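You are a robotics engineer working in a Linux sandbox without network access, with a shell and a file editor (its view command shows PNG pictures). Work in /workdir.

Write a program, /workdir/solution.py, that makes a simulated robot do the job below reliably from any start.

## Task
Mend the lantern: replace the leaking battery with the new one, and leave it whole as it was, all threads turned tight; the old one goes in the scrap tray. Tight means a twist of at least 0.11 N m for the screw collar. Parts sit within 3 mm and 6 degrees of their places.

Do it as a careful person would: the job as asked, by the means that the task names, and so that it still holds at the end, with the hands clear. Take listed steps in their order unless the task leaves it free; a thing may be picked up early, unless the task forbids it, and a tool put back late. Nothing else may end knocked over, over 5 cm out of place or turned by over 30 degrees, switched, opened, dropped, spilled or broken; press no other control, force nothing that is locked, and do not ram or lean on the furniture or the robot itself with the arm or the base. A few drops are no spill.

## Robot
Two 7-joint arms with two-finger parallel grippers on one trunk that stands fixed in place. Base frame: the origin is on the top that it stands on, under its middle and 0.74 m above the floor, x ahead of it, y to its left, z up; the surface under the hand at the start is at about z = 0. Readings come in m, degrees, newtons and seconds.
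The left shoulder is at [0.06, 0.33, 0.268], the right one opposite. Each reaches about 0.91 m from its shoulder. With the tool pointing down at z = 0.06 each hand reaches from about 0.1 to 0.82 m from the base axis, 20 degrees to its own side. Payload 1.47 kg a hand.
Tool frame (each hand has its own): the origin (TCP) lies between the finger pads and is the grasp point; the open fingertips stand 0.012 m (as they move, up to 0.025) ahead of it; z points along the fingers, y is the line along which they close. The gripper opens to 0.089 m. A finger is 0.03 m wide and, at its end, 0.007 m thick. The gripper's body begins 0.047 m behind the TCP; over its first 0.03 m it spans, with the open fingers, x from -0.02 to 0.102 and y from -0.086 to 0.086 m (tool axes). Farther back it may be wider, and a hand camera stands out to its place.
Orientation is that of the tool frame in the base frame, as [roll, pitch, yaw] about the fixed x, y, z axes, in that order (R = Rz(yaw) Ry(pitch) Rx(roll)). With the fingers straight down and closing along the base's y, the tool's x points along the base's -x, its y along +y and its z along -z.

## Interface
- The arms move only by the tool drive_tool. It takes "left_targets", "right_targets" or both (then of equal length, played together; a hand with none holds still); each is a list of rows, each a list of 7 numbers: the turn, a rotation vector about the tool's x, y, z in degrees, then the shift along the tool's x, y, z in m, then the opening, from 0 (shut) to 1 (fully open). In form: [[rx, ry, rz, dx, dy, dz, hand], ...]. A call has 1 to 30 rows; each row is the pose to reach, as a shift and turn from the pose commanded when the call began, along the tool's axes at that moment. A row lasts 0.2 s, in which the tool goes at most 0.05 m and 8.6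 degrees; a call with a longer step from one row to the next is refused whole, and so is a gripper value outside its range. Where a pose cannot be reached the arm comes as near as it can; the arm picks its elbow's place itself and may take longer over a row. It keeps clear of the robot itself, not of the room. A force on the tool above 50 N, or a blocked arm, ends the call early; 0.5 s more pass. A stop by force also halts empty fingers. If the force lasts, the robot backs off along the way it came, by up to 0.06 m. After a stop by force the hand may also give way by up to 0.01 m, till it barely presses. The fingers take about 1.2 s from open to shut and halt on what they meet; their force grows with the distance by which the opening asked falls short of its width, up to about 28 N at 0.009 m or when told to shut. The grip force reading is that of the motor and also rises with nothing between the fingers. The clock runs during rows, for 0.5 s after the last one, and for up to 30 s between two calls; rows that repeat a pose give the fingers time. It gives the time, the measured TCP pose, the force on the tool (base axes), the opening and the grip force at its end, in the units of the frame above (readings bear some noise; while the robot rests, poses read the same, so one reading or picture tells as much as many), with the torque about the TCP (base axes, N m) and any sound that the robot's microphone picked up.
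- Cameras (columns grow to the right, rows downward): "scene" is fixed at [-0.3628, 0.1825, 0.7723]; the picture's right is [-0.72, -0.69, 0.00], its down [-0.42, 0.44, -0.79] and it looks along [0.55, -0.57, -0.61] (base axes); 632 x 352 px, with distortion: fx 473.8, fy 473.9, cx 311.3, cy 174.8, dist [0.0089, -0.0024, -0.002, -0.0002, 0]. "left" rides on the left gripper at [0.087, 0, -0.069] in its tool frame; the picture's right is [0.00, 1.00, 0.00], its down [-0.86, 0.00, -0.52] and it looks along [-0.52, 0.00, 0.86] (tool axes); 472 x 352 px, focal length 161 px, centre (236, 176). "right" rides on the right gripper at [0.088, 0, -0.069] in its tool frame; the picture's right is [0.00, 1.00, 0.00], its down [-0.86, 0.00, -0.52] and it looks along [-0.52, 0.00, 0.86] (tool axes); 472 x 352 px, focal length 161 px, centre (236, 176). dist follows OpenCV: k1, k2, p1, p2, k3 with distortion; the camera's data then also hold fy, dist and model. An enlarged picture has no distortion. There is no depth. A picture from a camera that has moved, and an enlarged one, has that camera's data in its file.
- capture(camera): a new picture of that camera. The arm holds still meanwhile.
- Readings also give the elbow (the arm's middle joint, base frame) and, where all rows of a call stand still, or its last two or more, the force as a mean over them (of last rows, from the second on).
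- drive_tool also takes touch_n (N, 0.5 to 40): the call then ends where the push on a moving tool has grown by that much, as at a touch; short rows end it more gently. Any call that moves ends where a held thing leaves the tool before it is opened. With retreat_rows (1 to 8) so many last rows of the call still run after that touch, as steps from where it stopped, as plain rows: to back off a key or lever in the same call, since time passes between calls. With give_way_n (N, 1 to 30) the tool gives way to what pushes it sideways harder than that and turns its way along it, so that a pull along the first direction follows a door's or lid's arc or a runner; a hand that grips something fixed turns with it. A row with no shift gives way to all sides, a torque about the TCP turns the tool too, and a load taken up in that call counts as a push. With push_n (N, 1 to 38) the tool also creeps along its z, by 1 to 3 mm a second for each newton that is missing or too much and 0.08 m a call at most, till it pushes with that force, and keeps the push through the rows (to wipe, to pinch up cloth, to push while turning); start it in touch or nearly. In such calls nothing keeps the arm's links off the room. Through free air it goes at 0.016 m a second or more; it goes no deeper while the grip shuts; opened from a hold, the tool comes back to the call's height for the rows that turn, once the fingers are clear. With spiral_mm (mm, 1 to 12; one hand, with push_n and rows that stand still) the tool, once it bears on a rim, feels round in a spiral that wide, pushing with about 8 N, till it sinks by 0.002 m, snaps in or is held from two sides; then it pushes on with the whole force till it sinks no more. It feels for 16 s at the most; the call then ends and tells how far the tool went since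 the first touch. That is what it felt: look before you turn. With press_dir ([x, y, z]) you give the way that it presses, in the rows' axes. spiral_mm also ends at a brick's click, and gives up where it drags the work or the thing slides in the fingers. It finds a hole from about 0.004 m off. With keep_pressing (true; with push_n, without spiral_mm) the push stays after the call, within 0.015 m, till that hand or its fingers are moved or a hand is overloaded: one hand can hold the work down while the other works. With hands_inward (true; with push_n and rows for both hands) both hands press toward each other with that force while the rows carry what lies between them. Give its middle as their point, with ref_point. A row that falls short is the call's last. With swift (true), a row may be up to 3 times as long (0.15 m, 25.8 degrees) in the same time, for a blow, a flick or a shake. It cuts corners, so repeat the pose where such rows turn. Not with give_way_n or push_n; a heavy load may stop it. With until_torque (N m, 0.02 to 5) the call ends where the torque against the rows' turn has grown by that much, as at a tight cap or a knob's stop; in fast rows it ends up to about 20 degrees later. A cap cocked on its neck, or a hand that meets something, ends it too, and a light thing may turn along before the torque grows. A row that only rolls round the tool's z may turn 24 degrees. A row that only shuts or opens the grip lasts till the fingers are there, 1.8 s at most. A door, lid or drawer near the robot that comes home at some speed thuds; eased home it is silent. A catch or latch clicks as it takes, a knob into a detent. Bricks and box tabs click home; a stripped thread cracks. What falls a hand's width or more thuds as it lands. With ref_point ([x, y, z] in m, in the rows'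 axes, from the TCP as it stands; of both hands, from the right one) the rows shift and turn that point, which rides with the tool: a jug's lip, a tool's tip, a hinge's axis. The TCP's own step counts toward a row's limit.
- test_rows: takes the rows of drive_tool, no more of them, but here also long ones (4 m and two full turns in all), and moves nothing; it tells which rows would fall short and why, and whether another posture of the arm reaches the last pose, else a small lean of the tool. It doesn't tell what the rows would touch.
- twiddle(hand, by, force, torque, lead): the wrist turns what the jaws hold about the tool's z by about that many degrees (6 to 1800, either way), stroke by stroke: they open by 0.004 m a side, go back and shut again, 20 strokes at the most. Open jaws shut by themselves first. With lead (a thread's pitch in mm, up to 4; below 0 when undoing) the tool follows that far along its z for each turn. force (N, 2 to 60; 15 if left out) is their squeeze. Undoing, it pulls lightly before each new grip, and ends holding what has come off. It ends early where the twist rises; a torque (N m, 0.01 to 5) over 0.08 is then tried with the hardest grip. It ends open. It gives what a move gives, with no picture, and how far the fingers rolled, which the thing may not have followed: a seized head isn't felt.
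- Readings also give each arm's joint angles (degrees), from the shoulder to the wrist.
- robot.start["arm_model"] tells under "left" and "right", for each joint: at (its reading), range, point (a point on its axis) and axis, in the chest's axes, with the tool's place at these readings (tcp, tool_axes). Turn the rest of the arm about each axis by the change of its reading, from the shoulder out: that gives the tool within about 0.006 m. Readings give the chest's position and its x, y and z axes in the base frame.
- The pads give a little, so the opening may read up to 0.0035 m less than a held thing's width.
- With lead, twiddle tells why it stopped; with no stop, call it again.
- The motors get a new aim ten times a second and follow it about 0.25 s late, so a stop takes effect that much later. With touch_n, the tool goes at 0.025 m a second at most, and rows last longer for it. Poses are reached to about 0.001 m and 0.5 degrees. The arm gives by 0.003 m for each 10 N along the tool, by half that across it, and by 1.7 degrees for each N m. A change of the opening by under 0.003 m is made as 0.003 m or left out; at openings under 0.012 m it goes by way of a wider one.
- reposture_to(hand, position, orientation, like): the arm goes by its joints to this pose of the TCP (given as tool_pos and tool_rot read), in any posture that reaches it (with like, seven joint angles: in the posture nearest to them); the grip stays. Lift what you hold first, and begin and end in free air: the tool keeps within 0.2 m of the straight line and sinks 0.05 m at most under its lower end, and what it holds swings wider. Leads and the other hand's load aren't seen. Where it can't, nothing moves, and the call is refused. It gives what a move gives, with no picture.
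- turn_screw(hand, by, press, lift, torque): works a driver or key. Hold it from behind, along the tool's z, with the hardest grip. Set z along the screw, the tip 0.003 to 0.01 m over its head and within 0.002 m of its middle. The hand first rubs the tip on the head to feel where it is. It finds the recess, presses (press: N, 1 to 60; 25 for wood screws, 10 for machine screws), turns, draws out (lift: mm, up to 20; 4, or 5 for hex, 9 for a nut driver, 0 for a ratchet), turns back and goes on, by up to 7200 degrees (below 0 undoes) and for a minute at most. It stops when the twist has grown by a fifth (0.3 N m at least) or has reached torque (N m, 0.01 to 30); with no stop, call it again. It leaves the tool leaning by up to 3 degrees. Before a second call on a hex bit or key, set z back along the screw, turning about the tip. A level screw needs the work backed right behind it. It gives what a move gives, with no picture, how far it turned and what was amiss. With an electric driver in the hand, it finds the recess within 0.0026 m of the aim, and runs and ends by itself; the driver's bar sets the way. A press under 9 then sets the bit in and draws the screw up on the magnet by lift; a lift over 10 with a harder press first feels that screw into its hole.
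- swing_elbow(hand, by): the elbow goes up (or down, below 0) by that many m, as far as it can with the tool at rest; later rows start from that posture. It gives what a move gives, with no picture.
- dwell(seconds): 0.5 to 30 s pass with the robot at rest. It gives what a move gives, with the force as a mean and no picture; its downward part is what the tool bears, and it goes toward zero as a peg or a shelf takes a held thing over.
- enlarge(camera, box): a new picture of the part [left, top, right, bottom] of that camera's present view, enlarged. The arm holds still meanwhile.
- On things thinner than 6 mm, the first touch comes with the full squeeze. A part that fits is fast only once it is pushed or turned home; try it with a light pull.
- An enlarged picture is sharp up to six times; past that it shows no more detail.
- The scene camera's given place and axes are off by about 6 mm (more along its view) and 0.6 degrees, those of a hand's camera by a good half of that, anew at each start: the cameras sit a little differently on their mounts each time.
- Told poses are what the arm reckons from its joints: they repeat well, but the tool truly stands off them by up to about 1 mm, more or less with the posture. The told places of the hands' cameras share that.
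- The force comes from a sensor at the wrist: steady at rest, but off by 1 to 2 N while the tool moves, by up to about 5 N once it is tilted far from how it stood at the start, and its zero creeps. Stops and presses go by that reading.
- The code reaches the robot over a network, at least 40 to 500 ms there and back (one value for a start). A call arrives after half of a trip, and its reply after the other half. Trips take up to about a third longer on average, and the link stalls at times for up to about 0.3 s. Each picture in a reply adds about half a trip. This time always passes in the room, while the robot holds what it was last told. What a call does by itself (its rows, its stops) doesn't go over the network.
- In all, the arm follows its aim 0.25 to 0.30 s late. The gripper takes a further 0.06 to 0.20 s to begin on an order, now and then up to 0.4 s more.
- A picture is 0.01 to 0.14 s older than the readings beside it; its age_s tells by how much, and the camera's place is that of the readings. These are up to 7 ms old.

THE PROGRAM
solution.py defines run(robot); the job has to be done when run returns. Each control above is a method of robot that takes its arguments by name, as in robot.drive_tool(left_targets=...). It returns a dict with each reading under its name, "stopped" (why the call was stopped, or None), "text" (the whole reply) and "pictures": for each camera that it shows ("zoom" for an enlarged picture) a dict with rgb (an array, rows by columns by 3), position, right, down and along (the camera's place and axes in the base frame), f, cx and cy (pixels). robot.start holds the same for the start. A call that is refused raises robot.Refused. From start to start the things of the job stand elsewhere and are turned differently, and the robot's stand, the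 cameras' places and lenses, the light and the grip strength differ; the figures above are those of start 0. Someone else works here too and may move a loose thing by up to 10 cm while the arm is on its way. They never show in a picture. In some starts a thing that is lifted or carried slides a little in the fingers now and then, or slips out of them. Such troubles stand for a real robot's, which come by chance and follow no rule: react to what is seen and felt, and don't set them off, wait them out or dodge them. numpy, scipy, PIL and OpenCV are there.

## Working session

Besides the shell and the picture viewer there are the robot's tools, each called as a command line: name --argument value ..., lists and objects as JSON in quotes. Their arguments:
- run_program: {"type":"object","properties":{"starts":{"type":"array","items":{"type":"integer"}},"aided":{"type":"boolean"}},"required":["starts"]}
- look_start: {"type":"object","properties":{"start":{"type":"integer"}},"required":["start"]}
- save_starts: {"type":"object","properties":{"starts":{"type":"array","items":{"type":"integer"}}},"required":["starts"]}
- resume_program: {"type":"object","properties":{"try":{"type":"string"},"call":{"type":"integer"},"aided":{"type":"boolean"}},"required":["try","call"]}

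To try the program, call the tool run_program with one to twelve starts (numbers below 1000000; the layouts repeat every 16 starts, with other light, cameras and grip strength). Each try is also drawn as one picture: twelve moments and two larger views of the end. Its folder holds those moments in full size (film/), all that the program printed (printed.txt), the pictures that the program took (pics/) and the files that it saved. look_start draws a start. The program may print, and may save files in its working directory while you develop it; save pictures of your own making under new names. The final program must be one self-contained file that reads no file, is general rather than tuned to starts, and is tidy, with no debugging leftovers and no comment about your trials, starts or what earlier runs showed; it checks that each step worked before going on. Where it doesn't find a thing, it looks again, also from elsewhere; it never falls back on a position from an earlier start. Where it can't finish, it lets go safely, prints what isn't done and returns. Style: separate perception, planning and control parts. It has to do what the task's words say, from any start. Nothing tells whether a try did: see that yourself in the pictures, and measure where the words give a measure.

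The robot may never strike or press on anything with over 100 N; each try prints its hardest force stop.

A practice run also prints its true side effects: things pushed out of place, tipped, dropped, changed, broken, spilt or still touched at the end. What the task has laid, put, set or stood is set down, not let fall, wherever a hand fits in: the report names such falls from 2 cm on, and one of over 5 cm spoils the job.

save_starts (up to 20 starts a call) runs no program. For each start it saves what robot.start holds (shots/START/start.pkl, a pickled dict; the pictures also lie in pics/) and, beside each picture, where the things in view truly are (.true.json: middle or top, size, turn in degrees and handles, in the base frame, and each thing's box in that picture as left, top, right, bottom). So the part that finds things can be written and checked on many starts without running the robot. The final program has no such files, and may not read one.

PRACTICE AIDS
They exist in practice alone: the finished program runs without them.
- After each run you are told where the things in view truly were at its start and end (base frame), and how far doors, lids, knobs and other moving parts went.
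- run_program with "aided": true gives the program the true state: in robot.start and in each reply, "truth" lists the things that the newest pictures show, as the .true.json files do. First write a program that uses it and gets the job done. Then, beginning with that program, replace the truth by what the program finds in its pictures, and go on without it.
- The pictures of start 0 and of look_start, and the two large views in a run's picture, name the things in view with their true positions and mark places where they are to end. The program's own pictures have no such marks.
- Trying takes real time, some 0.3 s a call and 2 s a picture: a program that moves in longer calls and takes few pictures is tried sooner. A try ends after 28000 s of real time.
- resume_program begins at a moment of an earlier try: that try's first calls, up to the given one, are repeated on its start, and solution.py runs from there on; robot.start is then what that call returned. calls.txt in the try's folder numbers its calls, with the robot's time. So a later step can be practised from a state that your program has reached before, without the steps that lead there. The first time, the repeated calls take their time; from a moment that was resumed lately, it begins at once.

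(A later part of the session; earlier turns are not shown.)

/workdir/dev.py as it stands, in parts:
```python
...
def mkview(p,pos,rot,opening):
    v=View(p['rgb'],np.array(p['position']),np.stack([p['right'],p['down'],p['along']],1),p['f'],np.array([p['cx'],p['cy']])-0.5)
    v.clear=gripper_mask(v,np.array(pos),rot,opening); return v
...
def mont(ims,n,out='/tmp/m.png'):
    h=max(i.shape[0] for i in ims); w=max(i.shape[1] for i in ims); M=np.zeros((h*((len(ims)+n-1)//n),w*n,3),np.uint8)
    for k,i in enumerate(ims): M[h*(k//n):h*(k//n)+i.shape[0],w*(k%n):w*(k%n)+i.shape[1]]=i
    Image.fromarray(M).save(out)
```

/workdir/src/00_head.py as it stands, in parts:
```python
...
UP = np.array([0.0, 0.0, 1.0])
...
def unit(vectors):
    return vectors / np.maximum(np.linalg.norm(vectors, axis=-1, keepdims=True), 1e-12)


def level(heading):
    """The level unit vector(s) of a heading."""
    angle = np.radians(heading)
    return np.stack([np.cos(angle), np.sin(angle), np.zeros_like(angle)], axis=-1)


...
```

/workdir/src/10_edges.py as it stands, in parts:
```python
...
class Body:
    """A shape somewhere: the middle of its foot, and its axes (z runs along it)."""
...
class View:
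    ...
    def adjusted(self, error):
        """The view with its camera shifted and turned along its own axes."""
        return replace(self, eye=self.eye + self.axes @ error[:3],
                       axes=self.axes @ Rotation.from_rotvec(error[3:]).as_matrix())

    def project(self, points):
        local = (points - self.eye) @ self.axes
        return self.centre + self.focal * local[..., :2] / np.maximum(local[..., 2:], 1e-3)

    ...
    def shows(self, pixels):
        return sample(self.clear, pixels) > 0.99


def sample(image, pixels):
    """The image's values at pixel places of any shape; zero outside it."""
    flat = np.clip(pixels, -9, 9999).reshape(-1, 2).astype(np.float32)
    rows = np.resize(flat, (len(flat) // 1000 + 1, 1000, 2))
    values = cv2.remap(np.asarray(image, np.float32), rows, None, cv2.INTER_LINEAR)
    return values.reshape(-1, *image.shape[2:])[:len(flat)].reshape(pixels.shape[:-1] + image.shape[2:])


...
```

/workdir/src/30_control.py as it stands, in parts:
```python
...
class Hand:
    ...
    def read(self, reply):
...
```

run_program --starts '[16,18,20,21,25,27,29,30]' --aided true

```text
start 16: the program ran to its end; ended at 35 s after 31 calls; force stops 0; side effects: none; picture: runs/013_start16/film.png
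truly, at the start (base frame, m): lantern base middle [0.295, -0.372, 0.026], turned -124.0 degrees; new battery middle [0.159, -0.344, 0.031], turned 20.0 degrees; lamp unit middle [0.295, -0.372, 0.082], turned -124.0 degrees; reflector middle [0.295, -0.372, 0.081], turned -124.0 degrees; lantern globe middle [0.295, -0.372, 0.094], turned -124.0 degrees; screw collar middle [0.295, -0.372, 0.057], turned -124.0 degrees; lantern hood middle [0.295, -0.372, 0.134], turned -124.0 degrees; scrap tray top [0.012, -0.524, 0.004], turned 75.0 degrees; lantern leaflet middle [0.495, -0.44, 0.133], turned -89.0 degrees; peg tub middle [0.265, -0.21, 0.02], turned -86.0 degrees; teal t-shirt middle [0.177, 0.13, 0.022], its own corners (two of the hem, then the upper outer ends) [[0.126, 0.107, 0.003], [0.181, 0.136, 0.002], [0.209, 0.068, 0.001], [0.133, 0.245, 0.002]], the middle of its top edge [0.222, 0.165, 0.002], 22% lying open; clothes peg middle [0.135, -0.11, 0.008], turned 22.0 degrees
truly, at the end (base frame, m): lantern base middle [0.295, -0.372, 0.026], turned -124.0 degrees; new battery middle [0.159, -0.344, 0.031], turned 20.0 degrees; lamp unit middle [0.295, -0.372, 0.082], turned -124.0 degrees; seal ring middle [0.295, -0.372, 0.059], turned -124.0 degrees; reflector middle [0.295, -0.372, 0.081], turned -124.0 degrees; lantern globe middle [0.295, -0.372, 0.094], turned -124.0 degrees; screw collar middle [0.295, -0.372, 0.057], turned -124.0 degrees; lantern hood middle [0.295, -0.372, 0.134], turned -124.0 degrees; scrap tray top [0.012, -0.524, 0.004], turned 75.0 degrees; lantern leaflet middle [0.495, -0.44, 0.133], turned -89.0 degrees; peg tub middle [0.265, -0.21, 0.02], turned -86.0 degrees; clothes peg middle [0.135, -0.11, 0.008], turned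 22.0 degrees; scrap tray middle [0.012, -0.524, 0.015], turned 75.0 degrees; clothes peg middle [0.035, -0.1, 0.008], turned -20.0 degrees; teal t-shirt middle [0.177, 0.13, 0.022], its own corners (two of the hem, then the upper outer ends) [[0.126, 0.107, 0.003], [0.181, 0.136, 0.002], [0.209, 0.068, 0.001], [0.133, 0.245, 0.002]], the middle of its top edge [0.222, 0.165, 0.002], 22% lying open

start 18: the program ran to its end; ended at 32 s after 31 calls; force stops 0; side effects: none; picture: runs/013_start18/film.png
truly, at the start (base frame, m): lantern base middle [0.298, 0.323, 0.026], turned 129.0 degrees; new battery middle [0.149, 0.561, 0.031], turned -179.0 degrees; lamp unit middle [0.298, 0.323, 0.082], turned 129.0 degrees; reflector middle [0.298, 0.323, 0.081], turned 129.0 degrees; lantern globe middle [0.298, 0.323, 0.094], turned 129.0 degrees; screw collar middle [0.298, 0.323, 0.057], turned 129.0 degrees; lantern hood middle [0.298, 0.323, 0.134], turned 129.0 degrees; scrap tray top [0.163, 0.465, 0.004], turned -171.0 degrees; clothes peg middle [0.315, 0.05, 0.008], turned 160.0 degrees; clothes peg middle [0.215, 0.06, 0.008], turned -158.0 degrees; torch box middle [0.305, 0.72, 0.019], turned 178.0 degrees; scrap tray middle [0.163, 0.465, 0.015], turned -171.0 degrees; cell box middle [0.17, 0.72, 0.012], turned -175.0 degrees; teal t-shirt middle [0.173, -0.18, 0.022], its own corners (two of the hem, then the upper outer ends) [[0.223, -0.157, 0.003], [0.169, -0.186, 0.002], [0.141, -0.118, 0.001], [0.217, -0.295, 0.002]], the middle of its top edge [0.128, -0.215, 0.002], 22% lying open; candle box middle [0.3, 0.81, 0.015], turned -178.0 degrees; peg tub middle [0.085, 0.16, 0.02], turned 94.0 degrees
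truly, at the end (base frame, m): lantern base middle [0.298, 0.323, 0.026], turned 129.0 degrees; new battery middle [0.149, 0.561, 0.031], turned -179.0 degrees; lamp unit middle [0.298, 0.323, 0.082], turned 129.0 degrees; seal ring middle [0.298, 0.323, 0.059], turned 129.0 degrees; reflector middle [0.298, 0.323, 0.081], turned 129.0 degrees; lantern globe middle [0.298, 0.323, 0.094], turned 129.0 degrees; screw collar middle [0.298, 0.323, 0.057], turned 129.0 degrees; lantern hood middle [0.298, 0.323, 0.134], turned 129.0 degrees; scrap tray top [0.163, 0.465, 0.004], turned -171.0 degrees; scrap tray middle [0.163, 0.465, 0.015], turned -171.0 degrees; peg tub middle [0.085, 0.16, 0.02], turned 94.0 degrees; clothes peg middle [0.315, 0.05, 0.008], turned 160.0 degrees; clothes peg middle [0.215, 0.06, 0.008], turned -158.0 degrees; teal t-shirt middle [0.173, -0.18, 0.022], its own corners (two of the hem, then the upper outer ends) [[0.223, -0.157, 0.003], [0.169, -0.186, 0.002], [0.141, -0.118, 0.001], [0.217, -0.295, 0.002]], the middle of its top edge [0.128, -0.215, 0.002], 22% lying open
truly, parts that move: brown carton left top flap turns from 90 (shut) to 0 (open) degrees: 0 at the start, 0 to 0 on the way, 0 at the end

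start 20: the program ran to its end; ended at 30 s after 31 calls; force stops 0; side effects: none; picture: runs/013_start20/film.png
truly, at the start (base frame, m): lantern base middle [0.204, -0.385, 0.026], turned -74.0 degrees; new battery middle [0.245, -0.546, 0.031], turned -164.0 degrees; lamp unit middle [0.204, -0.385, 0.082], turned -74.0 degrees; reflector middle [0.204, -0.385, 0.081], turned -74.0 degrees; lantern globe middle [0.204, -0.385, 0.094], turned -74.0 degrees; screw collar middle [0.204, -0.385, 0.057], turned -74.0 degrees; lantern hood middle [0.204, -0.385, 0.134], turned -74.0 degrees; scrap tray top [0.065, -0.619, 0.004], turned -177.0 degrees; torch box middle [0.045, -0.77, 0.019], turned -2.0 degrees; cell box middle [0.18, -0.77, 0.012], turned 5.0 degrees; scrap tray middle [0.065, -0.619, 0.015], turned -177.0 degrees; candle box middle [0.05, -0.86, 0.015], turned 2.0 degrees; night lamp box middle [0.19, -0.86, 0.02], turned -4.0 degrees; peg tub middle [0.265, -0.21, 0.02], turned -86.0 degrees; lantern leaflet middle [0.438, -0.376, 0.133], turned -87.0 degrees; teal t-shirt middle [0.177, 0.13, 0.022], its own corners (two of the hem, then the upper outer ends) [[0.126, 0.107, 0.003], [0.181, 0.136, 0.002], [0.209, 0.068, 0.001], [0.133, 0.245, 0.002]], the middle of its top edge [0.222, 0.165, 0.002], 22% lying open
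truly, at the end (base frame, m): lantern base middle [0.204, -0.385, 0.026], turned -74.0 degrees; new battery middle [0.245, -0.546, 0.031], turned -164.0 degrees; lamp unit middle [0.204, -0.385, 0.082], turned -74.0 degrees; seal ring middle [0.204, -0.385, 0.059], turned -74.0 degrees; reflector middle [0.204, -0.385, 0.081], turned -74.0 degrees; lantern globe middle [0.204, -0.385, 0.094], turned -74.0 degrees; screw collar middle [0.204, -0.385, 0.057], turned -74.0 degrees; lantern hood middle [0.204, -0.385, 0.134], turned -74.0 degrees; scrap tray top [0.065, -0.619, 0.004], turned -177.0 degrees; lantern leaflet middle [0.438, -0.376, 0.133], turned -87.0 degrees; peg tub middle [0.265, -0.21, 0.02], turned -86.0 degrees; scrap tray middle [0.065, -0.619, 0.015], turned -177.0 degrees; clothes peg middle [0.135, -0.11, 0.008], turned 22.0 degrees; clothes peg middle [0.035, -0.1, 0.008], turned -20.0 degrees; teal t-shirt middle [0.177, 0.13, 0.022], its own corners (two of the hem, then the upper outer ends) [[0.126, 0.107, 0.003], [0.181, 0.136, 0.002], [0.209, 0.068, 0.001], [0.133, 0.245, 0.002]], the middle of its top edge [0.222, 0.165, 0.002], 22% lying open; cell box middle [0.18, -0.77, 0.012], turned 5.0 degrees

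start 21: the program ran to its end; ended at 37 s after 31 calls; force stops 0; side effects: none; picture: runs/013_start21/film.png
truly, at the start (base frame, m): lantern base middle [0.217, 0.301, 0.026], turned 114.0 degrees; new battery middle [0.285, 0.427, 0.031], turned 90.0 degrees; lamp unit middle [0.217, 0.301, 0.082], turned 114.0 degrees; reflector middle [0.217, 0.301, 0.081], turned 114.0 degrees; lantern globe middle [0.217, 0.301, 0.094], turned 114.0 degrees; screw collar middle [0.217, 0.301, 0.057], turned 114.0 degrees; lantern hood middle [0.217, 0.301, 0.134], turned 114.0 degrees; scrap tray top [0.184, 0.507, 0.004], turned 175.0 degrees; clothes peg middle [0.315, 0.05, 0.008], turned 160.0 degrees; cell box middle [0.17, 0.72, 0.012], turned -175.0 degrees; night lamp box middle [0.16, 0.81, 0.02], turned 176.0 degrees; clothes peg middle [0.215, 0.06, 0.008], turned -158.0 degrees; torch box middle [0.305, 0.72, 0.019], turned 178.0 degrees; candle box middle [0.3, 0.81, 0.015], turned -178.0 degrees; adaptor box middle [0.055, 0.84, 0.02], turned 94.0 degrees; scrap tray middle [0.184, 0.507, 0.015], turned 175.0 degrees
truly, at the end (base frame, m): lantern base middle [0.217, 0.301, 0.026], turned 114.0 degrees; new battery middle [0.285, 0.427, 0.031], turned 90.0 degrees; lamp unit middle [0.217, 0.301, 0.082], turned 114.0 degrees; seal ring middle [0.217, 0.301, 0.059], turned 114.0 degrees; reflector middle [0.217, 0.301, 0.081], turned 114.0 degrees; lantern globe middle [0.217, 0.301, 0.094], turned 114.0 degrees; screw collar middle [0.217, 0.301, 0.057], turned 114.0 degrees; lantern hood middle [0.217, 0.301, 0.134], turned 114.0 degrees; scrap tray top [0.184, 0.507, 0.004], turned 175.0 degrees; peg tub middle [0.085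, 0.16, 0.02], turned 94.0 degrees; scrap tray middle [0.184, 0.507, 0.015], turned 175.0 degrees; clothes peg middle [0.215, 0.06, 0.008], turned -158.0 degrees; clothes peg middle [0.315, 0.05, 0.008], turned 160.0 degrees; lantern leaflet middle [-0.153, 0.307, 0.133], turned 92.0 degrees; teal t-shirt middle [0.173, -0.18, 0.022], its own corners (two of the hem, then the upper outer ends) [[0.223, -0.157, 0.003], [0.169, -0.186, 0.002], [0.141, -0.118, 0.001], [0.217, -0.295, 0.002]], the middle of its top edge [0.128, -0.215, 0.002], 22% lying open
truly, parts that move: brown carton left top flap turns from 90 (shut) to 0 (open) degrees: 0 at the start, 0 to 0 on the way, 0 at the end

start 25: the program ran to its end; ended at 32 s after 31 calls; force stops 0; side effects: none; picture: runs/013_start25/film.png
truly, at the start (base frame, m): lantern base middle [0.278, -0.442, 0.026], turned -118.0 degrees; new battery middle [0.055, -0.597, 0.031], turned 52.0 degrees; lamp unit middle [0.278, -0.442, 0.082], turned -118.0 degrees; reflector middle [0.278, -0.442, 0.081], turned -118.0 degrees; lantern globe middle [0.278, -0.442, 0.094], turned -118.0 degrees; screw collar middle [0.278, -0.442, 0.057], turned -118.0 degrees; lantern hood middle [0.278, -0.442, 0.134], turned -118.0 degrees; scrap tray top [0.053, -0.472, 0.004], turned -166.0 degrees; torch box middle [0.045, -0.77, 0.019], turned -2.0 degrees; cell box middle [0.18, -0.77, 0.012], turned 5.0 degrees; candle box middle [0.05, -0.86, 0.015], turned 2.0 degrees; night lamp box middle [0.19, -0.86, 0.02], turned -4.0 degrees; scrap tray middle [0.053, -0.472, 0.015], turned -166.0 degrees; adaptor box middle [0.295, -0.89, 0.02], turned -86.0 degrees; peg tub middle [0.265, -0.21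, 0.02], turned -86.0 degrees; brown carton left wall middle [0.11, -1.03, 0.008], turned to 2.0 degrees (shut 90.0, open 0.0)
truly, at the end (base frame, m): lantern base middle [0.278, -0.442, 0.026], turned -118.0 degrees; new battery middle [0.055, -0.597, 0.031], turned 52.0 degrees; lamp unit middle [0.278, -0.442, 0.082], turned -118.0 degrees; seal ring middle [0.278, -0.442, 0.059], turned -118.0 degrees; reflector middle [0.278, -0.442, 0.081], turned -118.0 degrees; lantern globe middle [0.278, -0.442, 0.094], turned -118.0 degrees; screw collar middle [0.278, -0.442, 0.057], turned -118.0 degrees; lantern hood middle [0.278, -0.442, 0.134], turned -118.0 degrees; scrap tray top [0.053, -0.472, 0.004], turned -166.0 degrees; lantern leaflet middle [0.472, -0.442, 0.133], turned -86.0 degrees; scrap tray middle [0.053, -0.472, 0.015], turned -166.0 degrees; peg tub middle [0.265, -0.21, 0.02], turned -86.0 degrees; cell box middle [0.18, -0.77, 0.012], turned 5.0 degrees; teal t-shirt middle [0.177, 0.13, 0.022], its own corners (two of the hem, then the upper outer ends) [[0.126, 0.107, 0.003], [0.181, 0.136, 0.002], [0.209, 0.068, 0.001], [0.133, 0.245, 0.002]], the middle of its top edge [0.222, 0.165, 0.002], 22% lying open
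truly, parts that move: brown carton left wall turns from 90 (shut) to 0 (open) degrees: 2 at the start, 2 to 2 on the way, 2 at the end; brown carton left bottom flap turns from 90 (shut) to 0 (open) degrees: 0 at the start, 0 to 0 on the way, 0 at the end

start 27: the program ran to its end; ended at 30 s after 31 calls; force stops 0; side effects: none; picture: runs/013_start27/film.png
truly, at the start (base frame, m): lantern base middle [0.054, 0.497, 0.026], turned 41.0 degrees; new battery middle [0.175, 0.465, 0.031], turned 31.0 degrees; lamp unit middle [0.054, 0.497, 0.082], turned 41.0 degrees; reflector middle [0.054, 0.497, 0.081], turned 41.0 degrees; lantern globe middle [0.054, 0.497, 0.094], turned 41.0 degrees; screw collar middle [0.054, 0.497, 0.057], turned 41.0 degrees; lantern hood middle [0.054, 0.497, 0.134], turned 41.0 degrees; scrap tray top [0.299, 0.395, 0.004], turned 109.0 degrees; adaptor box middle [0.055, 0.84, 0.02], turned 94.0 degrees; clothes peg middle [0.315, 0.05, 0.008], turned 160.0 degrees; night lamp box middle [0.16, 0.81, 0.02], turned 176.0 degrees; cell box middle [0.17, 0.72, 0.012], turned -175.0 degrees; clothes peg middle [0.215, 0.06, 0.008], turned -158.0 degrees; carton leaflet middle [-0.154, 0.93, 0.133], turned 90.0 degrees; torch box middle [0.305, 0.72, 0.019], turned 178.0 degrees; candle box middle [0.3, 0.81, 0.015], turned -178.0 degrees
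truly, at the end (base frame, m): lantern base middle [0.054, 0.497, 0.026], turned 41.0 degrees; new battery middle [0.175, 0.465, 0.031], turned 31.0 degrees; lamp unit middle [0.054, 0.497, 0.082], turned 41.0 degrees; seal ring middle [0.054, 0.497, 0.059], turned 41.0 degrees; reflector middle [0.054, 0.497, 0.081], turned 41.0 degrees; lantern globe middle [0.054, 0.497, 0.094], turned 41.0 degrees; screw collar middle [0.054, 0.497, 0.057], turned 41.0 degrees; lantern hood middle [0.054, 0.497, 0.134], turned 41.0 degrees; lantern leaflet middle [-0.145, 0.356, 0.133], turned 91.0 degrees; cell box middle [0.17, 0.72, 0.012], turned -175.0 degrees; scrap tray middle [0.299, 0.395, 0.015], turned 109.0 degrees; night lamp box middle [0.16, 0.81, 0.02], turned 176.0 degrees; torch box middle [0.305, 0.72, 0.019], turned 178.0 degrees; peg tub middle [0.085, 0.16, 0.02], turned 94.0 degrees; adaptor box middle [0.055, 0.84, 0.02], turned 94.0 degrees; teal t-shirt middle [0.173, -0.18, 0.022], its own corners (two of the hem, then the upper outer ends) [[0.224, -0.157, 0.003], [0.169, -0.186, 0.002], [0.141, -0.118, 0.001], [0.217, -0.295, 0.002]], the middle of its top edge [0.128, -0.215, 0.002], 22% lying open
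truly, parts that move: brown carton left top flap turns from 90 (shut) to 0 (open) degrees: 0 at the start, 0 to 0 on the way, 0 at the end

start 29: the program ran to its end; ended at 29 s after 31 calls; force stops 0; side effects: none; picture: runs/013_start29/film.png
truly, at the start (base frame, m): lantern base middle [0.082, -0.5, 0.026], turned -150.0 degrees; new battery middle [0.063, -0.621, 0.031], turned -26.0 degrees; lamp unit middle [0.082, -0.5, 0.082], turned -150.0 degrees; reflector middle [0.082, -0.5, 0.081], turned -150.0 degrees; lantern globe middle [0.082, -0.5, 0.094], turned -150.0 degrees; screw collar middle [0.082, -0.5, 0.057], turned -150.0 degrees; lantern hood middle [0.082, -0.5, 0.134], turned -150.0 degrees; scrap tray top [0.243, -0.426, 0.004], turned -44.0 degrees; torch box middle [0.045, -0.77, 0.019], turned -2.0 degrees; cell box middle [0.18, -0.77, 0.012], turned 5.0 degrees; candle box middle [0.05, -0.86, 0.015], turned 2.0 degrees; night lamp box middle [0.19, -0.86, 0.02], turned -4.0 degrees; peg tub middle [0.265, -0.21, 0.02], turned -86.0 degrees; adaptor box middle [0.295, -0.89, 0.02], turned -86.0 degrees; brown carton left wall middle [0.11, -1.03, 0.008], turned to 2.0 degrees (shut 90.0, open 0.0); brown carton left bottom flap middle [0.025, -1.03, 0.008], turned to 0.0 degrees (shut 90.0, open 0.0)
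truly, at the end (base frame, m): lantern base middle [0.082, -0.5, 0.026], turned -150.0 degrees; new battery middle [0.063, -0.621, 0.031], turned -26.0 degrees; lamp unit middle [0.082, -0.5, 0.082], turned -150.0 degrees; seal ring middle [0.082, -0.5, 0.059], turned -150.0 degrees; reflector middle [0.082, -0.5, 0.081], turned -150.0 degrees; lantern globe middle [0.082, -0.5, 0.094], turned -150.0 degrees; screw collar middle [0.082, -0.5, 0.057], turned -150.0 degrees; lantern hood middle [0.082, -0.5, 0.134], turned -150.0 degrees; scrap tray middle [0.243, -0.426, 0.015], turned -44.0 degrees; torch box middle [0.045, -0.77, 0.019], turned -2.0 degrees; cell box middle [0.18, -0.77, 0.012], turned 5.0 degrees; peg tub middle [0.265, -0.21, 0.02], turned -86.0 degrees; candle box middle [0.05, -0.86, 0.015], turned 2.0 degrees; lantern leaflet middle [0.486, -0.436, 0.133], turned -98.0 degrees; night lamp box middle [0.19, -0.86, 0.02], turned -4.0 degrees; teal t-shirt middle [0.177, 0.13, 0.022], its own corners (two of the hem, then the upper outer ends) [[0.126, 0.107, 0.003], [0.181, 0.136, 0.002], [0.209, 0.068, 0.001], [0.133, 0.245, 0.002]], the middle of its top edge [0.222, 0.165, 0.002], 22% lying open
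truly, parts that move: brown carton left wall turns from 90 (shut) to 0 (open) degrees: 2 at the start, 2 to 2 on the way, 2 at the end; brown carton left bottom flap turns from 90 (shut) to 0 (open) degrees: 0 at the start, 0 to 0 on the way, 0 at the end; brown carton left top flap turns from 90 (shut) to 0 (open) degrees: 0 at the start, 0 to 0 on the way, 0 at the end

start 30: the program ran to its end; ended at 35 s after 31 calls; force stops 0; side effects: none; picture: runs/013_start30/film.png
truly, at the start (base frame, m): lantern base middle [0.2, 0.38, 0.026], turned 97.0 degrees; new battery middle [0.342, 0.463, 0.031], turned -178.0 degrees; lamp unit middle [0.2, 0.38, 0.082], turned 97.0 degrees; reflector middle [0.2, 0.38, 0.081], turned 97.0 degrees; lantern globe middle [0.2, 0.38, 0.094], turned 97.0 degrees; screw collar middle [0.2, 0.38, 0.057], turned 97.0 degrees; lantern hood middle [0.2, 0.38, 0.134], turned 97.0 degrees; scrap tray top [0.267, 0.602, 0.004], turned 167.0 degrees; adaptor box middle [0.055, 0.84, 0.02], turned 94.0 degrees; cell box middle [0.17, 0.72, 0.012], turned -175.0 degrees; night lamp box middle [0.16, 0.81, 0.02], turned 176.0 degrees; clothes peg middle [0.315, 0.05, 0.008], turned 160.0 degrees; torch box middle [0.305, 0.72, 0.019], turned 178.0 degrees; carton leaflet middle [-0.154, 0.93, 0.133], turned 90.0 degrees; scrap tray middle [0.267, 0.602, 0.015], turned 167.0 degrees; candle box middle [0.3, 0.81, 0.015], turned -178.0 degrees
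truly, at the end (base frame, m): lantern base middle [0.2, 0.38, 0.026], turned 97.0 degrees; new battery middle [0.342, 0.463, 0.031], turned -178.0 degrees; lamp unit middle [0.2, 0.38, 0.082], turned 97.0 degrees; seal ring middle [0.2, 0.38, 0.059], turned 97.0 degrees; reflector middle [0.2, 0.38, 0.081], turned 97.0 degrees; lantern globe middle [0.2, 0.38, 0.094], turned 97.0 degrees; screw collar middle [0.2, 0.38, 0.057], turned 97.0 degrees; lantern hood middle [0.2, 0.38, 0.134], turned 97.0 degrees; scrap tray top [0.267, 0.602, 0.004], turned 167.0 degrees; scrap tray middle [0.267, 0.602, 0.015], turned 167.0 degrees; peg tub middle [0.085, 0.16, 0.02], turned 94.0 degrees; lantern leaflet middle [-0.139, 0.373, 0.133], turned 83.0 degrees; clothes peg middle [0.215, 0.06, 0.008], turned -158.0 degrees; cell box middle [0.17, 0.72, 0.012], turned -175.0 degrees; clothes peg middle [0.315, 0.05, 0.008], turned 160.0 degrees; torch box middle [0.305, 0.72, 0.019], turned 178.0 degrees
truly, parts that move: brown carton left top flap turns from 90 (shut) to 0 (open) degrees: 0 at the start, 0 to 0 on the way, 0 at the end
```

```bash
cd /workdir && cat > src/12_survey.py <<'EOF'


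def pixel_grid(view):
    rows, columns = view.rgb.shape[:2]
    return np.stack(np.meshgrid(np.arange(columns), np.arange(rows)), -1).astype(float)


def stereo_points(one, other):
    """Points of patterned surfaces, from two views a small sideways step apart."""
    if (other.eye - one.eye) @ one.axes[:, 0] < 0:
        one, other = other, one
    right = unit(other.eye - one.eye)
    down = unit(np.cross(one.axes[:, 2], right))
    rays = replace(one, axes=np.stack([right, down, np.cross(right, down)], 1)).rays(pixel_grid(one))
    places = [view.project(view.eye + rays) for view in (one, other)]
    greys = [sample(view.rgb.mean(axis=2) * view.clear, at) for view, at in zip((one, other), places)]
    matcher = cv2.StereoSGBM_create(0, 64, 5, P1=200, P2=1600, uniquenessRatio=20, disp12MaxDiff=1,
                                    speckleWindowSize=100, speckleRange=1)
    padded = [np.pad(grey, ((0, 0), (64, 0))).astype(np.uint8) for grey in greys]
    disparity = matcher.compute(*padded)[:, 64:] / 16.0
    back = pixel_grid(one) - disparity[..., None] * [1, 0]
    left, matched = greys[0], sample(greys[1], back)
    slopes = [cv2.Sobel(grey, cv2.CV_32F, 1, 0) / 8 for grey in (left, matched)]
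    power = [cv2.blur(product, (7, 7)) for product in (slopes[0] ** 2, slopes[1] ** 2, slopes[0] * slopes[1])]
    good = (disparity > 2) & (power[0] > 16) & (power[2] > 0.85 * np.sqrt(np.abs(power[0] * power[1])))
    good &= np.abs(slopes[0]) > 4
    good &= ndimage.binary_erosion(one.shows(places[0]) & (sample(other.shows(places[1]), back) > 0.99), iterations=5)
    depth = one.focal * np.linalg.norm(other.eye - one.eye) / disparity[good]
    return one.eye + rays[good] * depth[:, None]


def tall_points(pairs):
    """Points that stand up from the table, where enough of them agree."""
    points = np.vstack([stereo_points(*pair) for pair in pairs])
    points = points[(points[:, 2] > 0.05) & (points[:, 2] < 0.45) & (np.abs(points[:, :2]).max(axis=1) < 1.2)]
    cells = np.unique(np.round(points / 0.008), axis=0) * 0.008
    return cells[cKDTree(cells).query_ball_point(cells, 0.03, return_length=True) >= 12]
EOF
cat >> dev.py <<'EOF'
def load13(s):
    D=pickle.load(open(glob.glob(f'runs/01[34]_start{s}/log.pkl')[0],'rb'))
    for e in D['log']: e['view']=mkview(e['pic'],e['pos'],e['rot'],e['opening'])
    D['survey']=[e['view'] for e in D['log'] if e['tag']=='survey']; D['lantern']=[e['view'] for e in D['log'] if e['tag']=='lantern']
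    D['truth']={}
    for e in D['log']: D['truth'].update(e['truth'])
    D['foot']=np.array([0.06,0.33 if D['side']=='left' else -0.33,0]); return D
STARTS=[16,18,20,21,25,27,29,30]
EOF
cat > t4.py <<'EOF'
exec(open('dev.py').read())
ims=[]
for s in STARTS:
    D=load13(s); V=D['survey']; t=time.time(); P=tall_points(list(zip(V[::2],V[1::2]))); 
    L=D['truth']['lantern base']['centre']; c=np.array(L)*[1,1,0]
    B=[Body(BASE,c),Body(COLLAR,c+0.043*UP),Body(HOOD,c+0.063*UP)]
    B,sup,err=fit(D['lantern'],B,np.eye(6)[:2],camera=True)
    print(s,len(P),round(time.time()-t,1),((B[0].pos-c)*1000).round(2),round(sup,2),(err*1000).round(1))
    im=np.full((480,480,3),255,np.uint8); f=D['foot']
    px=lambda p:(int(240-(p[1]-f[1])*400),int(280-(p[0]-f[0])*400))
    for p in P[np.argsort(P[:,2])]: cv2.circle(im,px(p),1,tuple(int(v) for v in cv2.applyColorMap(np.uint8([[min(255,p[2]/0.3*255)]]),cv2.COLORMAP_JET)[0,0,::-1]),-1)
    for k,x in D['truth'].items():
        if 'leaflet' in k or k in('lantern base','new battery'):
            cv2.polylines(im,[np.array([px(np.array(x['centre'])+a*x['size'][0]/2*level(x['yaw'])+b*x['size'][1]/2*level(x['yaw']+90)) for a,b in((1,1),(1,-1),(-1,-1),(-1,1))])],True,(0,0,0))
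    cv2.circle(im,px(f),20,(0,0,0)); cv2.rectangle(im,(0,0),(479,479),(0,0,0)); ims.append(im)
mont(ims,4)
EOF
python3 t4.py
```

```text
16 3734 1.3 [-0.8  -0.56  0.  ] 0.86 [-0.2  2.5  3.1  0.3 -1.4 -4.1]
18 1514 0.9 [-0.65  2.09  0.  ] 0.84 [ 0.3 -0.9 -2.   2.4 -3.3 -2.2]
20 3135 0.8 [ 0.68 -0.07  0.  ] 0.88 [-0.4  4.2  1.6  1.4 -2.7  0.6]
21 1939 0.8 [-0.2  -1.48  0.  ] 0.85 [-1.3 -1.7  5.   1.7  3.7  4.3]
25 3833 0.9 [-0.07 -0.01  0.  ] 0.87 [-1.1 -5.4  8.2  0.7  1.4  0.9]
27 2056 1.3 [ 0.45 -0.51  0.  ] 0.83 [ 2.2 -2.1  3.3 -0.2  0.5 -0.5]
29 3362 0.9 [ 0.32 -0.44  0.  ] 0.82 [-4.6  1.  -7.6  1.1  1.2  2. ]
30 2461 0.9 [ 1.28 -0.92  0.  ] 0.83 [ 1.3 -2.3  5.3 -0.2 -2.7 -2.7]
```

View /tmp/m.png

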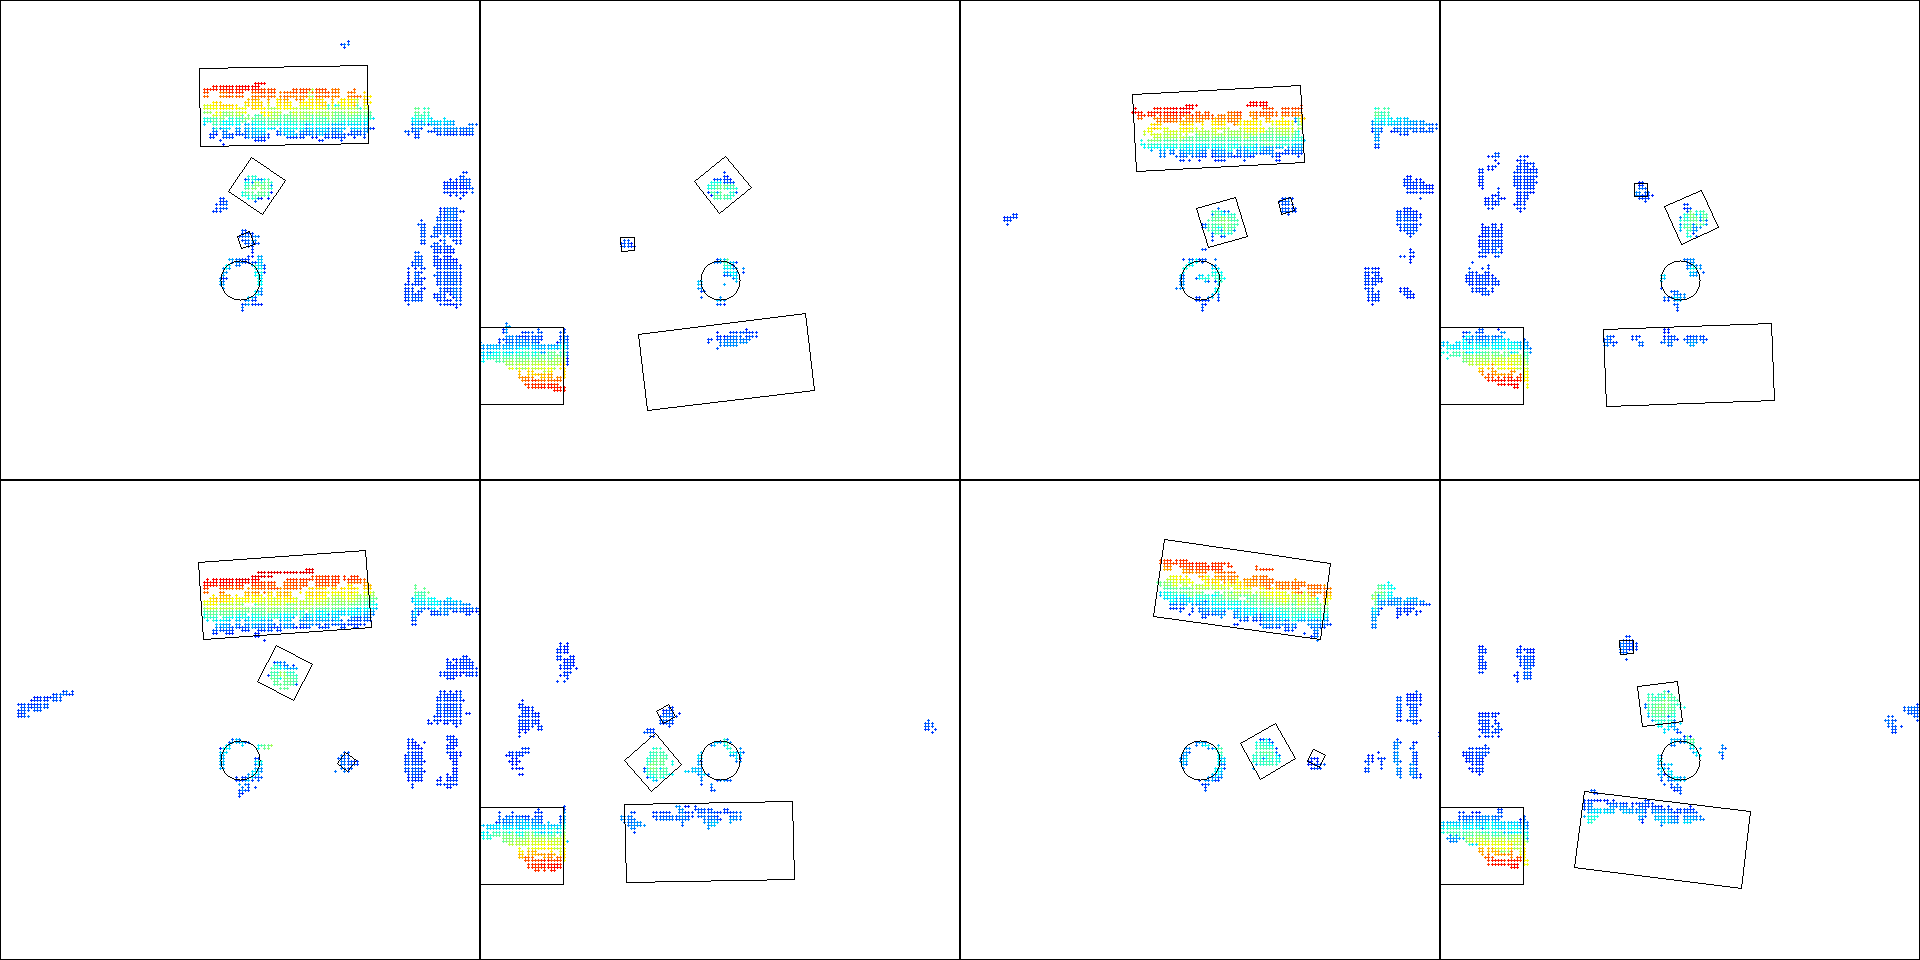

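```bash
cd /workdir && cat > t5.py <<'EOF'
exec(open('dev.py').read())
for s in STARTS[:5]:
    D=load13(s); out=[]
    st=pickle.load(open(f'shots/{s%16}/start.pkl','rb'))
    for e in D['log']:
        v=e['view']; m=e['rot'].T@(v.eye-e['pos']); A=e['rot'].T@v.axes
        if not out: m0,A0=m,A
        out.append('%.1f/%.2f'%(np.linalg.norm(m-m0)*1e3,np.degrees(Rotation.from_matrix(A@A0.T).magnitude())))
    print(s,' '.join(out), [k for k in D['log'][0]['pic'] if k!='rgb'] if s==16 else '')
    V=D['survey']
    for a,b in zip(V[::2],V[1::2]):
        P=stereo_points(a,b); P=P[(abs(P[:,2])<0.06)]
        print('   base %.4f rel rot %.2f z pct'%(np.linalg.norm(a.eye-b.eye),np.degrees(Rotation.from_matrix(a.axes@b.axes.T).magnitude())),np.percentile(P[:,2],[10,50]).round(3),end='')
    print()
EOF
python3 t5.py; cat runs/013_start16/pics/007_right.json | head -c 700; ls runs/013_start16/pics | head -12
```

```text
16 0.0/0.00 0.5/0.14 0.1/0.17 0.3/0.13 0.4/0.19 1.4/0.21 0.8/0.21 0.5/0.15 0.8/0.13 0.6/0.20 0.8/0.14 0.5/0.14 0.2/0.06 ['position', 'right', 'down', 'along', 'f', 'cx', 'cy', 'age_s']
   base 0.0306 rel rot 0.08 z pct [-0.001  0.019]   base 0.0300 rel rot 0.38 z pct [0.013 0.036]   base 0.0300 rel rot 0.07 z pct [-0.01   0.018]   base 0.0302 rel rot 0.03 z pct [0.008 0.032]   base 0.0301 rel rot 0.05 z pct [-0.006  0.018]
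18 0.0/0.00 0.6/0.14 0.5/0.07 0.6/0.12 1.0/0.12 0.8/0.17 1.6/0.09 1.3/0.34 2.0/0.17 1.8/0.15 1.5/0.17 0.4/0.03 1.2/0.19 
   base 0.0311 rel rot 0.06 z pct [-0.005  0.018]   base 0.0299 rel rot 0.06 z pct [-0.011  0.018]   base 0.0295 rel rot 0.09 z pct [-0.     0.022]   base 0.0295 rel rot 0.31 z pct [-0.003  0.017]   base 0.0302 rel rot 0.31 z pct [-0.004  0.021]
20 0.0/0.00 0.2/0.06 0.5/0.13 0.7/0.10 0.4/0.14 0.5/0.09 0.5/0.07 0.7/0.13 0.7/0.09 0.5/0.18 0.3/0.23 0.3/0.10 0.9/0.18 
   base 0.0302 rel rot 0.06 z pct [0.001 0.016]   base 0.0290 rel rot 0.06 z pct [0.01  0.029]   base 0.0290 rel rot 0.11 z pct [-0.001  0.017]   base 0.0300 rel rot 0.07 z pct [0.005 0.024]   base 0.0305 rel rot 0.10 z pct [-0.003  0.02 ]
21 0.0/0.00 0.6/0.11 0.3/0.13 0.5/0.05 1.1/0.13 1.1/0.10 1.7/0.22 1.8/0.11 2.0/0.20 2.2/0.10 1.7/0.19 0.7/0.11 1.3/0.06 
   base 0.0294 rel rot 0.03 z pct [0.003 0.029]   base 0.0292 rel rot 0.05 z pct [0.004 0.031]   base 0.0293 rel rot 0.05 z pct [0.008 0.032]   base 0.0301 rel rot 0.04 z pct [-0.008  0.022]   base 0.0298 rel rot 0.04 z pct [0.003 0.029]
25 0.0/0.00 0.5/0.06 0.7/0.09 0.4/0.11 0.5/0.09 0.5/0.05 0.6/0.09 0.5/0.14 0.7/0.10 0.9/0.12 0.5/0.09 0.3/0.16 0.7/0.10 
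   base 0.0307 rel rot 0.09 z pct [0.002 0.025]   base 0.0296 rel rot 0.05 z pct [0.005 0.031]   base 0.0300 rel rot 0.07 z pct [0.01 0.03]   base 0.0296 rel rot 0.07 z pct [0.01 0.03]   base 0.0299 rel rot 0.11 z pct [0.005 0.026]
000_left.json
000_left.png
000_right.json
000_right.png
000_scene.json
000_scene.png
008_right.json
008_right.png
010_right.json
010_right.png
012_right.json
012_right.pngcat: runs/013_start16/pics/007_right.json: No such file or directory
```

```bash
cd /workdir && cat > t5.py <<'EOF'
exec(open('dev.py').read())
for s in (18,21):
    D=load13(s)
    for e in D['log']:
        v=e['view']; m=e['rot'].T@(v.eye-e['pos']); A=e['rot'].T@v.axes
        print(s,e['tag'][:3],(m*1e3).round(1),(Rotation.from_matrix(A).as_euler('xyz',degrees=True)).round(2),e['pic']['age_s'],e['joints'].round(0))
EOF
python3 t5.py; cat runs/013_start18/pics/008_left.json | tr -d ' \n'| head -c 900; echo; sed -n 5,12p runs/013_start18/calls.txt | cut -c1-200
```

```text
18 sur [ 86.5  -1.1 -69.8] [-31.15  -0.06  90.16] 0.04 [  0. -32.   2. 130.   1.  71.   2.]
18 sur [ 86.7  -1.7 -69.8] [-31.14  -0.03  90.03] 0.047 [ -1. -31.  -1. 130.  -0.  71.  -2.]
18 sur [ 86.9  -1.1 -69.6] [-31.14  -0.09  90.1 ] 0.022 [-12. -32.  -8. 130.  -5.  72.   7.]
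18 sur [ 87.   -1.1 -69.9] [-31.13  -0.09  90.05] 0.043 [-13. -32. -11. 130.  -6.  72.   3.]
18 sur [ 87.4  -0.9 -70.2] [-31.07  -0.1   90.08] 0.03 [-25. -33. -17. 130. -11.  72.  13.]
18 sur [ 87.2  -1.  -69.8] [-31.02  -0.05  90.05] 0.028 [-26. -34. -20. 130. -12.  72.   9.]
18 sur [ 87.9  -0.5 -69.6] [-31.1   -0.01  90.11] 0.033 [-38. -36. -25. 129. -17.  74.  18.]
18 sur [ 87.7  -0.7 -69.7] [-30.96  -0.31  90.02] 0.03 [-39. -37. -28. 129. -19.  75.  15.]
18 sur [ 87.9   0.3 -69.6] [-31.04   0.    90.04] 0.051 [-52. -39. -32. 129. -24.  77.  24.]
18 sur [ 88.   -0.1 -70. ] [-31.05   0.01  90.06] 0.039 [-52. -41. -35. 129. -26.  78.  21.]
18 lan [ 85.5  -0.1 -69.4] [-31.15  -0.02  90.  ] 0.045 [ 12. -44.  -0. 151. -11.  79. -57.]
18 lan [ 86.3  -1.  -69.6] [-31.14  -0.05  90.19] 0.02 [  2. -35.   0. 153.   0.  74.   0.]
18 lan [ 87.6  -0.7 -69.9] [-31.03  -0.06  90.02] 0.038 [ -9. -44.   0. 151.  11.  80.  57.]
21 sur [ 86.    1.3 -70.2] [-31.15  -0.1   89.97] 0.033 [  0. -31.   2. 130.   1.  71.   2.]
21 sur [ 86.2   1.8 -70.2] [-31.14  -0.17  90.05] 0.047 [ -1. -31.  -2. 130.  -0.  71.  -2.]
21 sur [ 85.8   1.4 -69.9] [-31.14  -0.19  90.06] 0.036 [-12. -32.  -8. 130.  -5.  71.   7.]
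21 sur [ 85.5   1.4 -70.3] [-31.12  -0.11  89.99] 0.043 [-13. -32. -11. 130.  -6.  72.   3.]
21 sur [ 85.    1.6 -69.8] [-31.07  -0.16  90.05] 0.045 [-25. -33. -17. 130. -11.  73.  12.]
21 sur [ 85.    0.9 -70.5] [-31.07  -0.16  89.99] 0.046 [-26. -34. -20. 130. -12.  73.   9.]
21 sur [ 84.9   0.  -70.2] [-31.07  -0.15  90.17] 0.038 [-38. -36. -25. 130. -18.  74.  19.]
21 sur [ 84.9  -0.1 -70.3] [-31.06  -0.15  89.96] 0.028 [-39. -37. -28. 130. -19.  74.  15.]
21 sur [ 85.3  -0.6 -70.5] [-30.96  -0.09  90.02] 0.014 [-52. -39. -32. 129. -24.  77.  24.]
21 sur [ 85.4  -0.8 -70.1] [-31.06  -0.08  89.93] 0.018 [-53. -41. -34. 129. -25.  78.  21.]
21 lan [ 87.6   0.7 -70.4] [-31.21   0.08  89.95] 0.039 [ 37. -54.   0. 156. -16.  96. -43.]
21 lan [ 86.1   1.7 -69.6] [-31.16  -0.08  90.08] 0.028 [ 10. -41.  -0. 156.   0.  88.   0.]
21 lan [ 84.8   1.1 -69.7] [-31.18  -0.11  90.02] 0.021 [-16. -55.  -0. 156.  16.  96.  43.]

5 10.3 s drive_tool
6 10.4 s capture
7 11.6 s drive_tool
8 11.7 s capture
9 13.4 s drive_tool
10 13.5 s capture
11 14.6 s drive_tool
12 14.8 s capturecat: runs/013_start18/pics/008_left.json: No such file or directory
```

```bash
cd /workdir && cat > t5.py <<'EOF'
exec(open('dev.py').read())
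M=np.array([0.0867,0,-0.0695]); A0=Rotation.from_euler('xyz',[-31.1,0,90],degrees=True).as_matrix()
for s in STARTS:
    D=load13(s); c=np.array(D['truth']['lantern base']['centre'])*[1,1,0]; out=[]
    G=[];y=[]
    for e in D['log']: G.append(np.hstack([e['rot'],np.eye(3)])); y.append(e['view'].eye-e['pos'])
    sol=np.linalg.lstsq(np.vstack(G+[np.eye(6)*1e-3]),np.concatenate(y+[np.r_[M,0,0,0]*1e-3]),rcond=None)[0]; res=np.vstack(G)@sol-np.concatenate(y)
    for mode in range(3):
        V=[]
        for e in D['log']:
            if e['tag']!='lantern': continue
            v=e['view']
            if mode==1: v=replace(v,eye=e['pos']+e['rot']@M,axes=e['rot']@A0)
            if mode==2: v=replace(v,eye=e['pos']+v.axes@A0.T@M)
            V.append(v)
        B=[Body(BASE,c),Body(COLLAR,c+0.043*UP),Body(HOOD,c+0.063*UP)]
        B,sup,err=fit(V,B,np.eye(6)[:2],camera=True)
        sp=[fit([v.adjusted(err)],B,np.eye(6)[:3])[0][0].pos-B[0].pos for v in V]
        out.append('%s %.2f sp %.2f'%(((B[0].pos-c)*1000).round(1)[:2],sup,np.sqrt(np.mean(np.square(sp)))*1e3))
    print(s,(sol*1e3).round(1),'rms %.2f'%(res.std()*1e3),' | '.join(out))
EOF
python3 t5.py
```

```text
16 [ 86.8  -0.2 -69.3  -0.3  -0.3  -0.3] rms 0.24 [-0.8 -0.6] 0.86 sp 0.04 | [-0.4 -0.1] 0.86 sp 0.14 | [-0.5 -0.2] 0.86 sp 0.15
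18 [ 86.7  -0.  -69.5  -0.2   1.2   0.3] rms 0.17 [-0.6  2.1] 0.84 sp 0.09 | [-0.3  0.7] 0.84 sp 0.09 | [-0.3  0.8] 0.85 sp 0.13
20 [ 86.7   0.2 -69.3   0.4   0.1  -0.5] rms 0.23 [ 0.7 -0.1] 0.88 sp 0.11 | [ 0.2 -0.4] 0.88 sp 0.15 | [ 0.3 -0.2] 0.88 sp 0.08
21 [ 86.5   0.2 -69.4  -0.4  -1.5   0.6] rms 0.23 [-0.2 -1.5] 0.85 sp 0.03 | [ 0.3 -0.1] 0.82 sp 0.25 | [ 0.1 -0. ] 0.84 sp 0.25
25 [ 86.9   0.  -69.1   0.1   0.2  -0.1] rms 0.21 [-0.1 -0. ] 0.87 sp 0.17 | [-0.4 -0.1] 0.87 sp 0.06 | [-0.5 -0. ] 0.88 sp 0.06
27 [ 86.7  -0.  -69.2   0.8  -1.7   0.7] rms 0.18 [ 0.5 -0.5] 0.83 sp 0.05 | [-0.4  1.2] 0.83 sp 0.01 | [-0.2  1.3] 0.82 sp 0.06
29 [ 86.6  -0.  -69.4  -0.1   0.   -0.5] rms 0.15 [ 0.3 -0.4] 0.82 sp 0.15 | [ 0.2 -0.2] 0.83 sp 0.17 | [ 0.5 -0.4] 0.82 sp 0.16
30 [ 86.7   0.2 -69.4   1.6  -0.3   0.7] rms 0.26 [ 1.3 -0.9] 0.83 sp 0.11 | [-0.1 -0.4] 0.83 sp 0.10 | [-0.2 -0.3] 0.84 sp 0.06
```

```bash
cd /workdir && cat > t5.py <<'EOF'
exec(open('dev.py').read())
for s in STARTS:
    D=load13(s); V=D['survey']; T=D['truth']
    g=D['foot']+np.stack(np.meshgrid(np.arange(0,0.3,0.01),np.arange(-.3,.3,.01),[0]),-1).reshape(-1,3)
    C=np.vstack([sample(v.rgb,v.project(g))[v.shows(v.project(g))] for v in V]); white=np.median(C/C.mean(1,keepdims=True),0)
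    def st(name,r,z):
        if name not in T: return ''
        P=np.array(T[name]['centre'])*[1,1,0]+z*UP+r*level(np.arange(0,360,30.))
        C=np.vstack([sample(v.rgb,v.project(P))[v.shows(v.project(P))] for v in V])/white
        H=cv2.cvtColor((C[None]/255).astype(np.float32),cv2.COLOR_RGB2HSV)[0]; H[:,0]=np.where(H[:,0]>270,H[:,0]-360,H[:,0])
        q=np.percentile(H,[20,50,80],axis=0); return '%s h%d/%d/%d s%d/%d v%d'%(name.split()[-1][:4],*q[:,0],*q[:2,1]*100,q[1,2]*100)
    print(s,white.round(2),int(np.median(C)),'|'.join([st('lantern hood',.02,.135),st('lantern base',.045,.005),st('new battery',.009,.059),st('new battery',.006,.02),st('scrap tray',.025,.02),st('peg tub',.025,.03),st('cell box',.01,.024),st('teal t-shirt',.02,.02)]))
EOF
python3 t5.py
```

```text
16 [1.05 1.05 0.91] 101 hood h140/143/148 s23/32 v22|base h123/144/161 s11/19 v19|batt h1/3/4 s55/60 v45|batt h-13/218/227 s24/33 v18|tray h1/2/4 s40/44 v44|tub h-27/-25/-24 s35/39 v34|box h21/23/25 s29/55 v73|t-sh h194/195/229 s7/45 v37
18 [1.07 1.04 0.89] 128 hood h137/144/149 s22/30 v26|base h122/142/151 s13/19 v25|batt h2/3/4 s65/66 v60|batt h-22/1/216 s20/33 v33|tray h3/4/5 s45/48 v43|tub h-24/-22/225 s4/39 v40|box h21/23/24 s46/64 v75|t-sh h194/195/240 s2/42 v45
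20 [1.09 1.06 0.85] 112 hood h136/142/146 s22/28 v27|base h102/137/154 s10/21 v23|batt h0/2/4 s40/55 v64|batt h-7/0/3 s28/43 v57|tray h2/3/4 s39/44 v53|tub h-26/-25/-19 s34/37 v37|box h23/25/26 s21/60 v80|t-sh h194/195/233 s7/45 v40
21 [1.05 1.04 0.9 ] 127 hood h138/143/149 s20/29 v25|base h119/136/146 s11/18 v22|batt h1/2/3 s55/63 v60|batt h-14/3/227 s21/30 v33|tray h2/3/4 s44/47 v45|tub h-26/-23/216 s2/39 v39|box h21/23/24 s48/61 v76|t-sh h193/195/196 s43/45 v41
25 [1.11 1.04 0.85] 133 hood h140/143/149 s23/28 v31|base h96/132/156 s9/15 v30|batt h1/2/4 s45/55 v64|batt h-3/218/223 s20/25 v36|tray h2/4/5 s42/48 v54|tub h-26/-25/-25 s35/37 v50|box h25/26/46 s22/57 v88|t-sh h193/195/238 s3/44 v46
27 [1.07 1.05 0.88] 138 hood h140/142/148 s21/30 v28|base h102/129/143 s8/14 v25|batt h2/3/4 s50/59 v57|batt h-6/218/227 s23/29 v26|tray h2/3/4 s43/46 v47|tub h-24/-23/223 s2/39 v40|box h20/23/24 s42/54 v80|t-sh h193/195/196 s2/43 v41
29 [0.99 1.06 0.95] 111 hood h138/147/158 s13/23 v32|base h130/151/178 s2/7 v32|batt h-1/1/3 s40/49 v67|batt h-7/1/172 s19/32 v40|tray h0/2/4 s34/42 v42|tub h-26/-24/-15 s28/36 v33|box h21/23/25 s24/57 v84|t-sh h193/196/227 s7/41 v41
30 [1.08 1.04 0.87] 131 hood h142/144/152 s19/29 v30|base h111/132/143 s8/14 v26|batt h1/2/2 s53/59 v67|batt h-4/1/218 s21/32 v40|tray h1/2/3 s39/42 v53|tub h-25/-24/7 s3/39 v41|box h21/23/24 s46/60 v79|t-sh h194/195/221 s1/45 v45
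```

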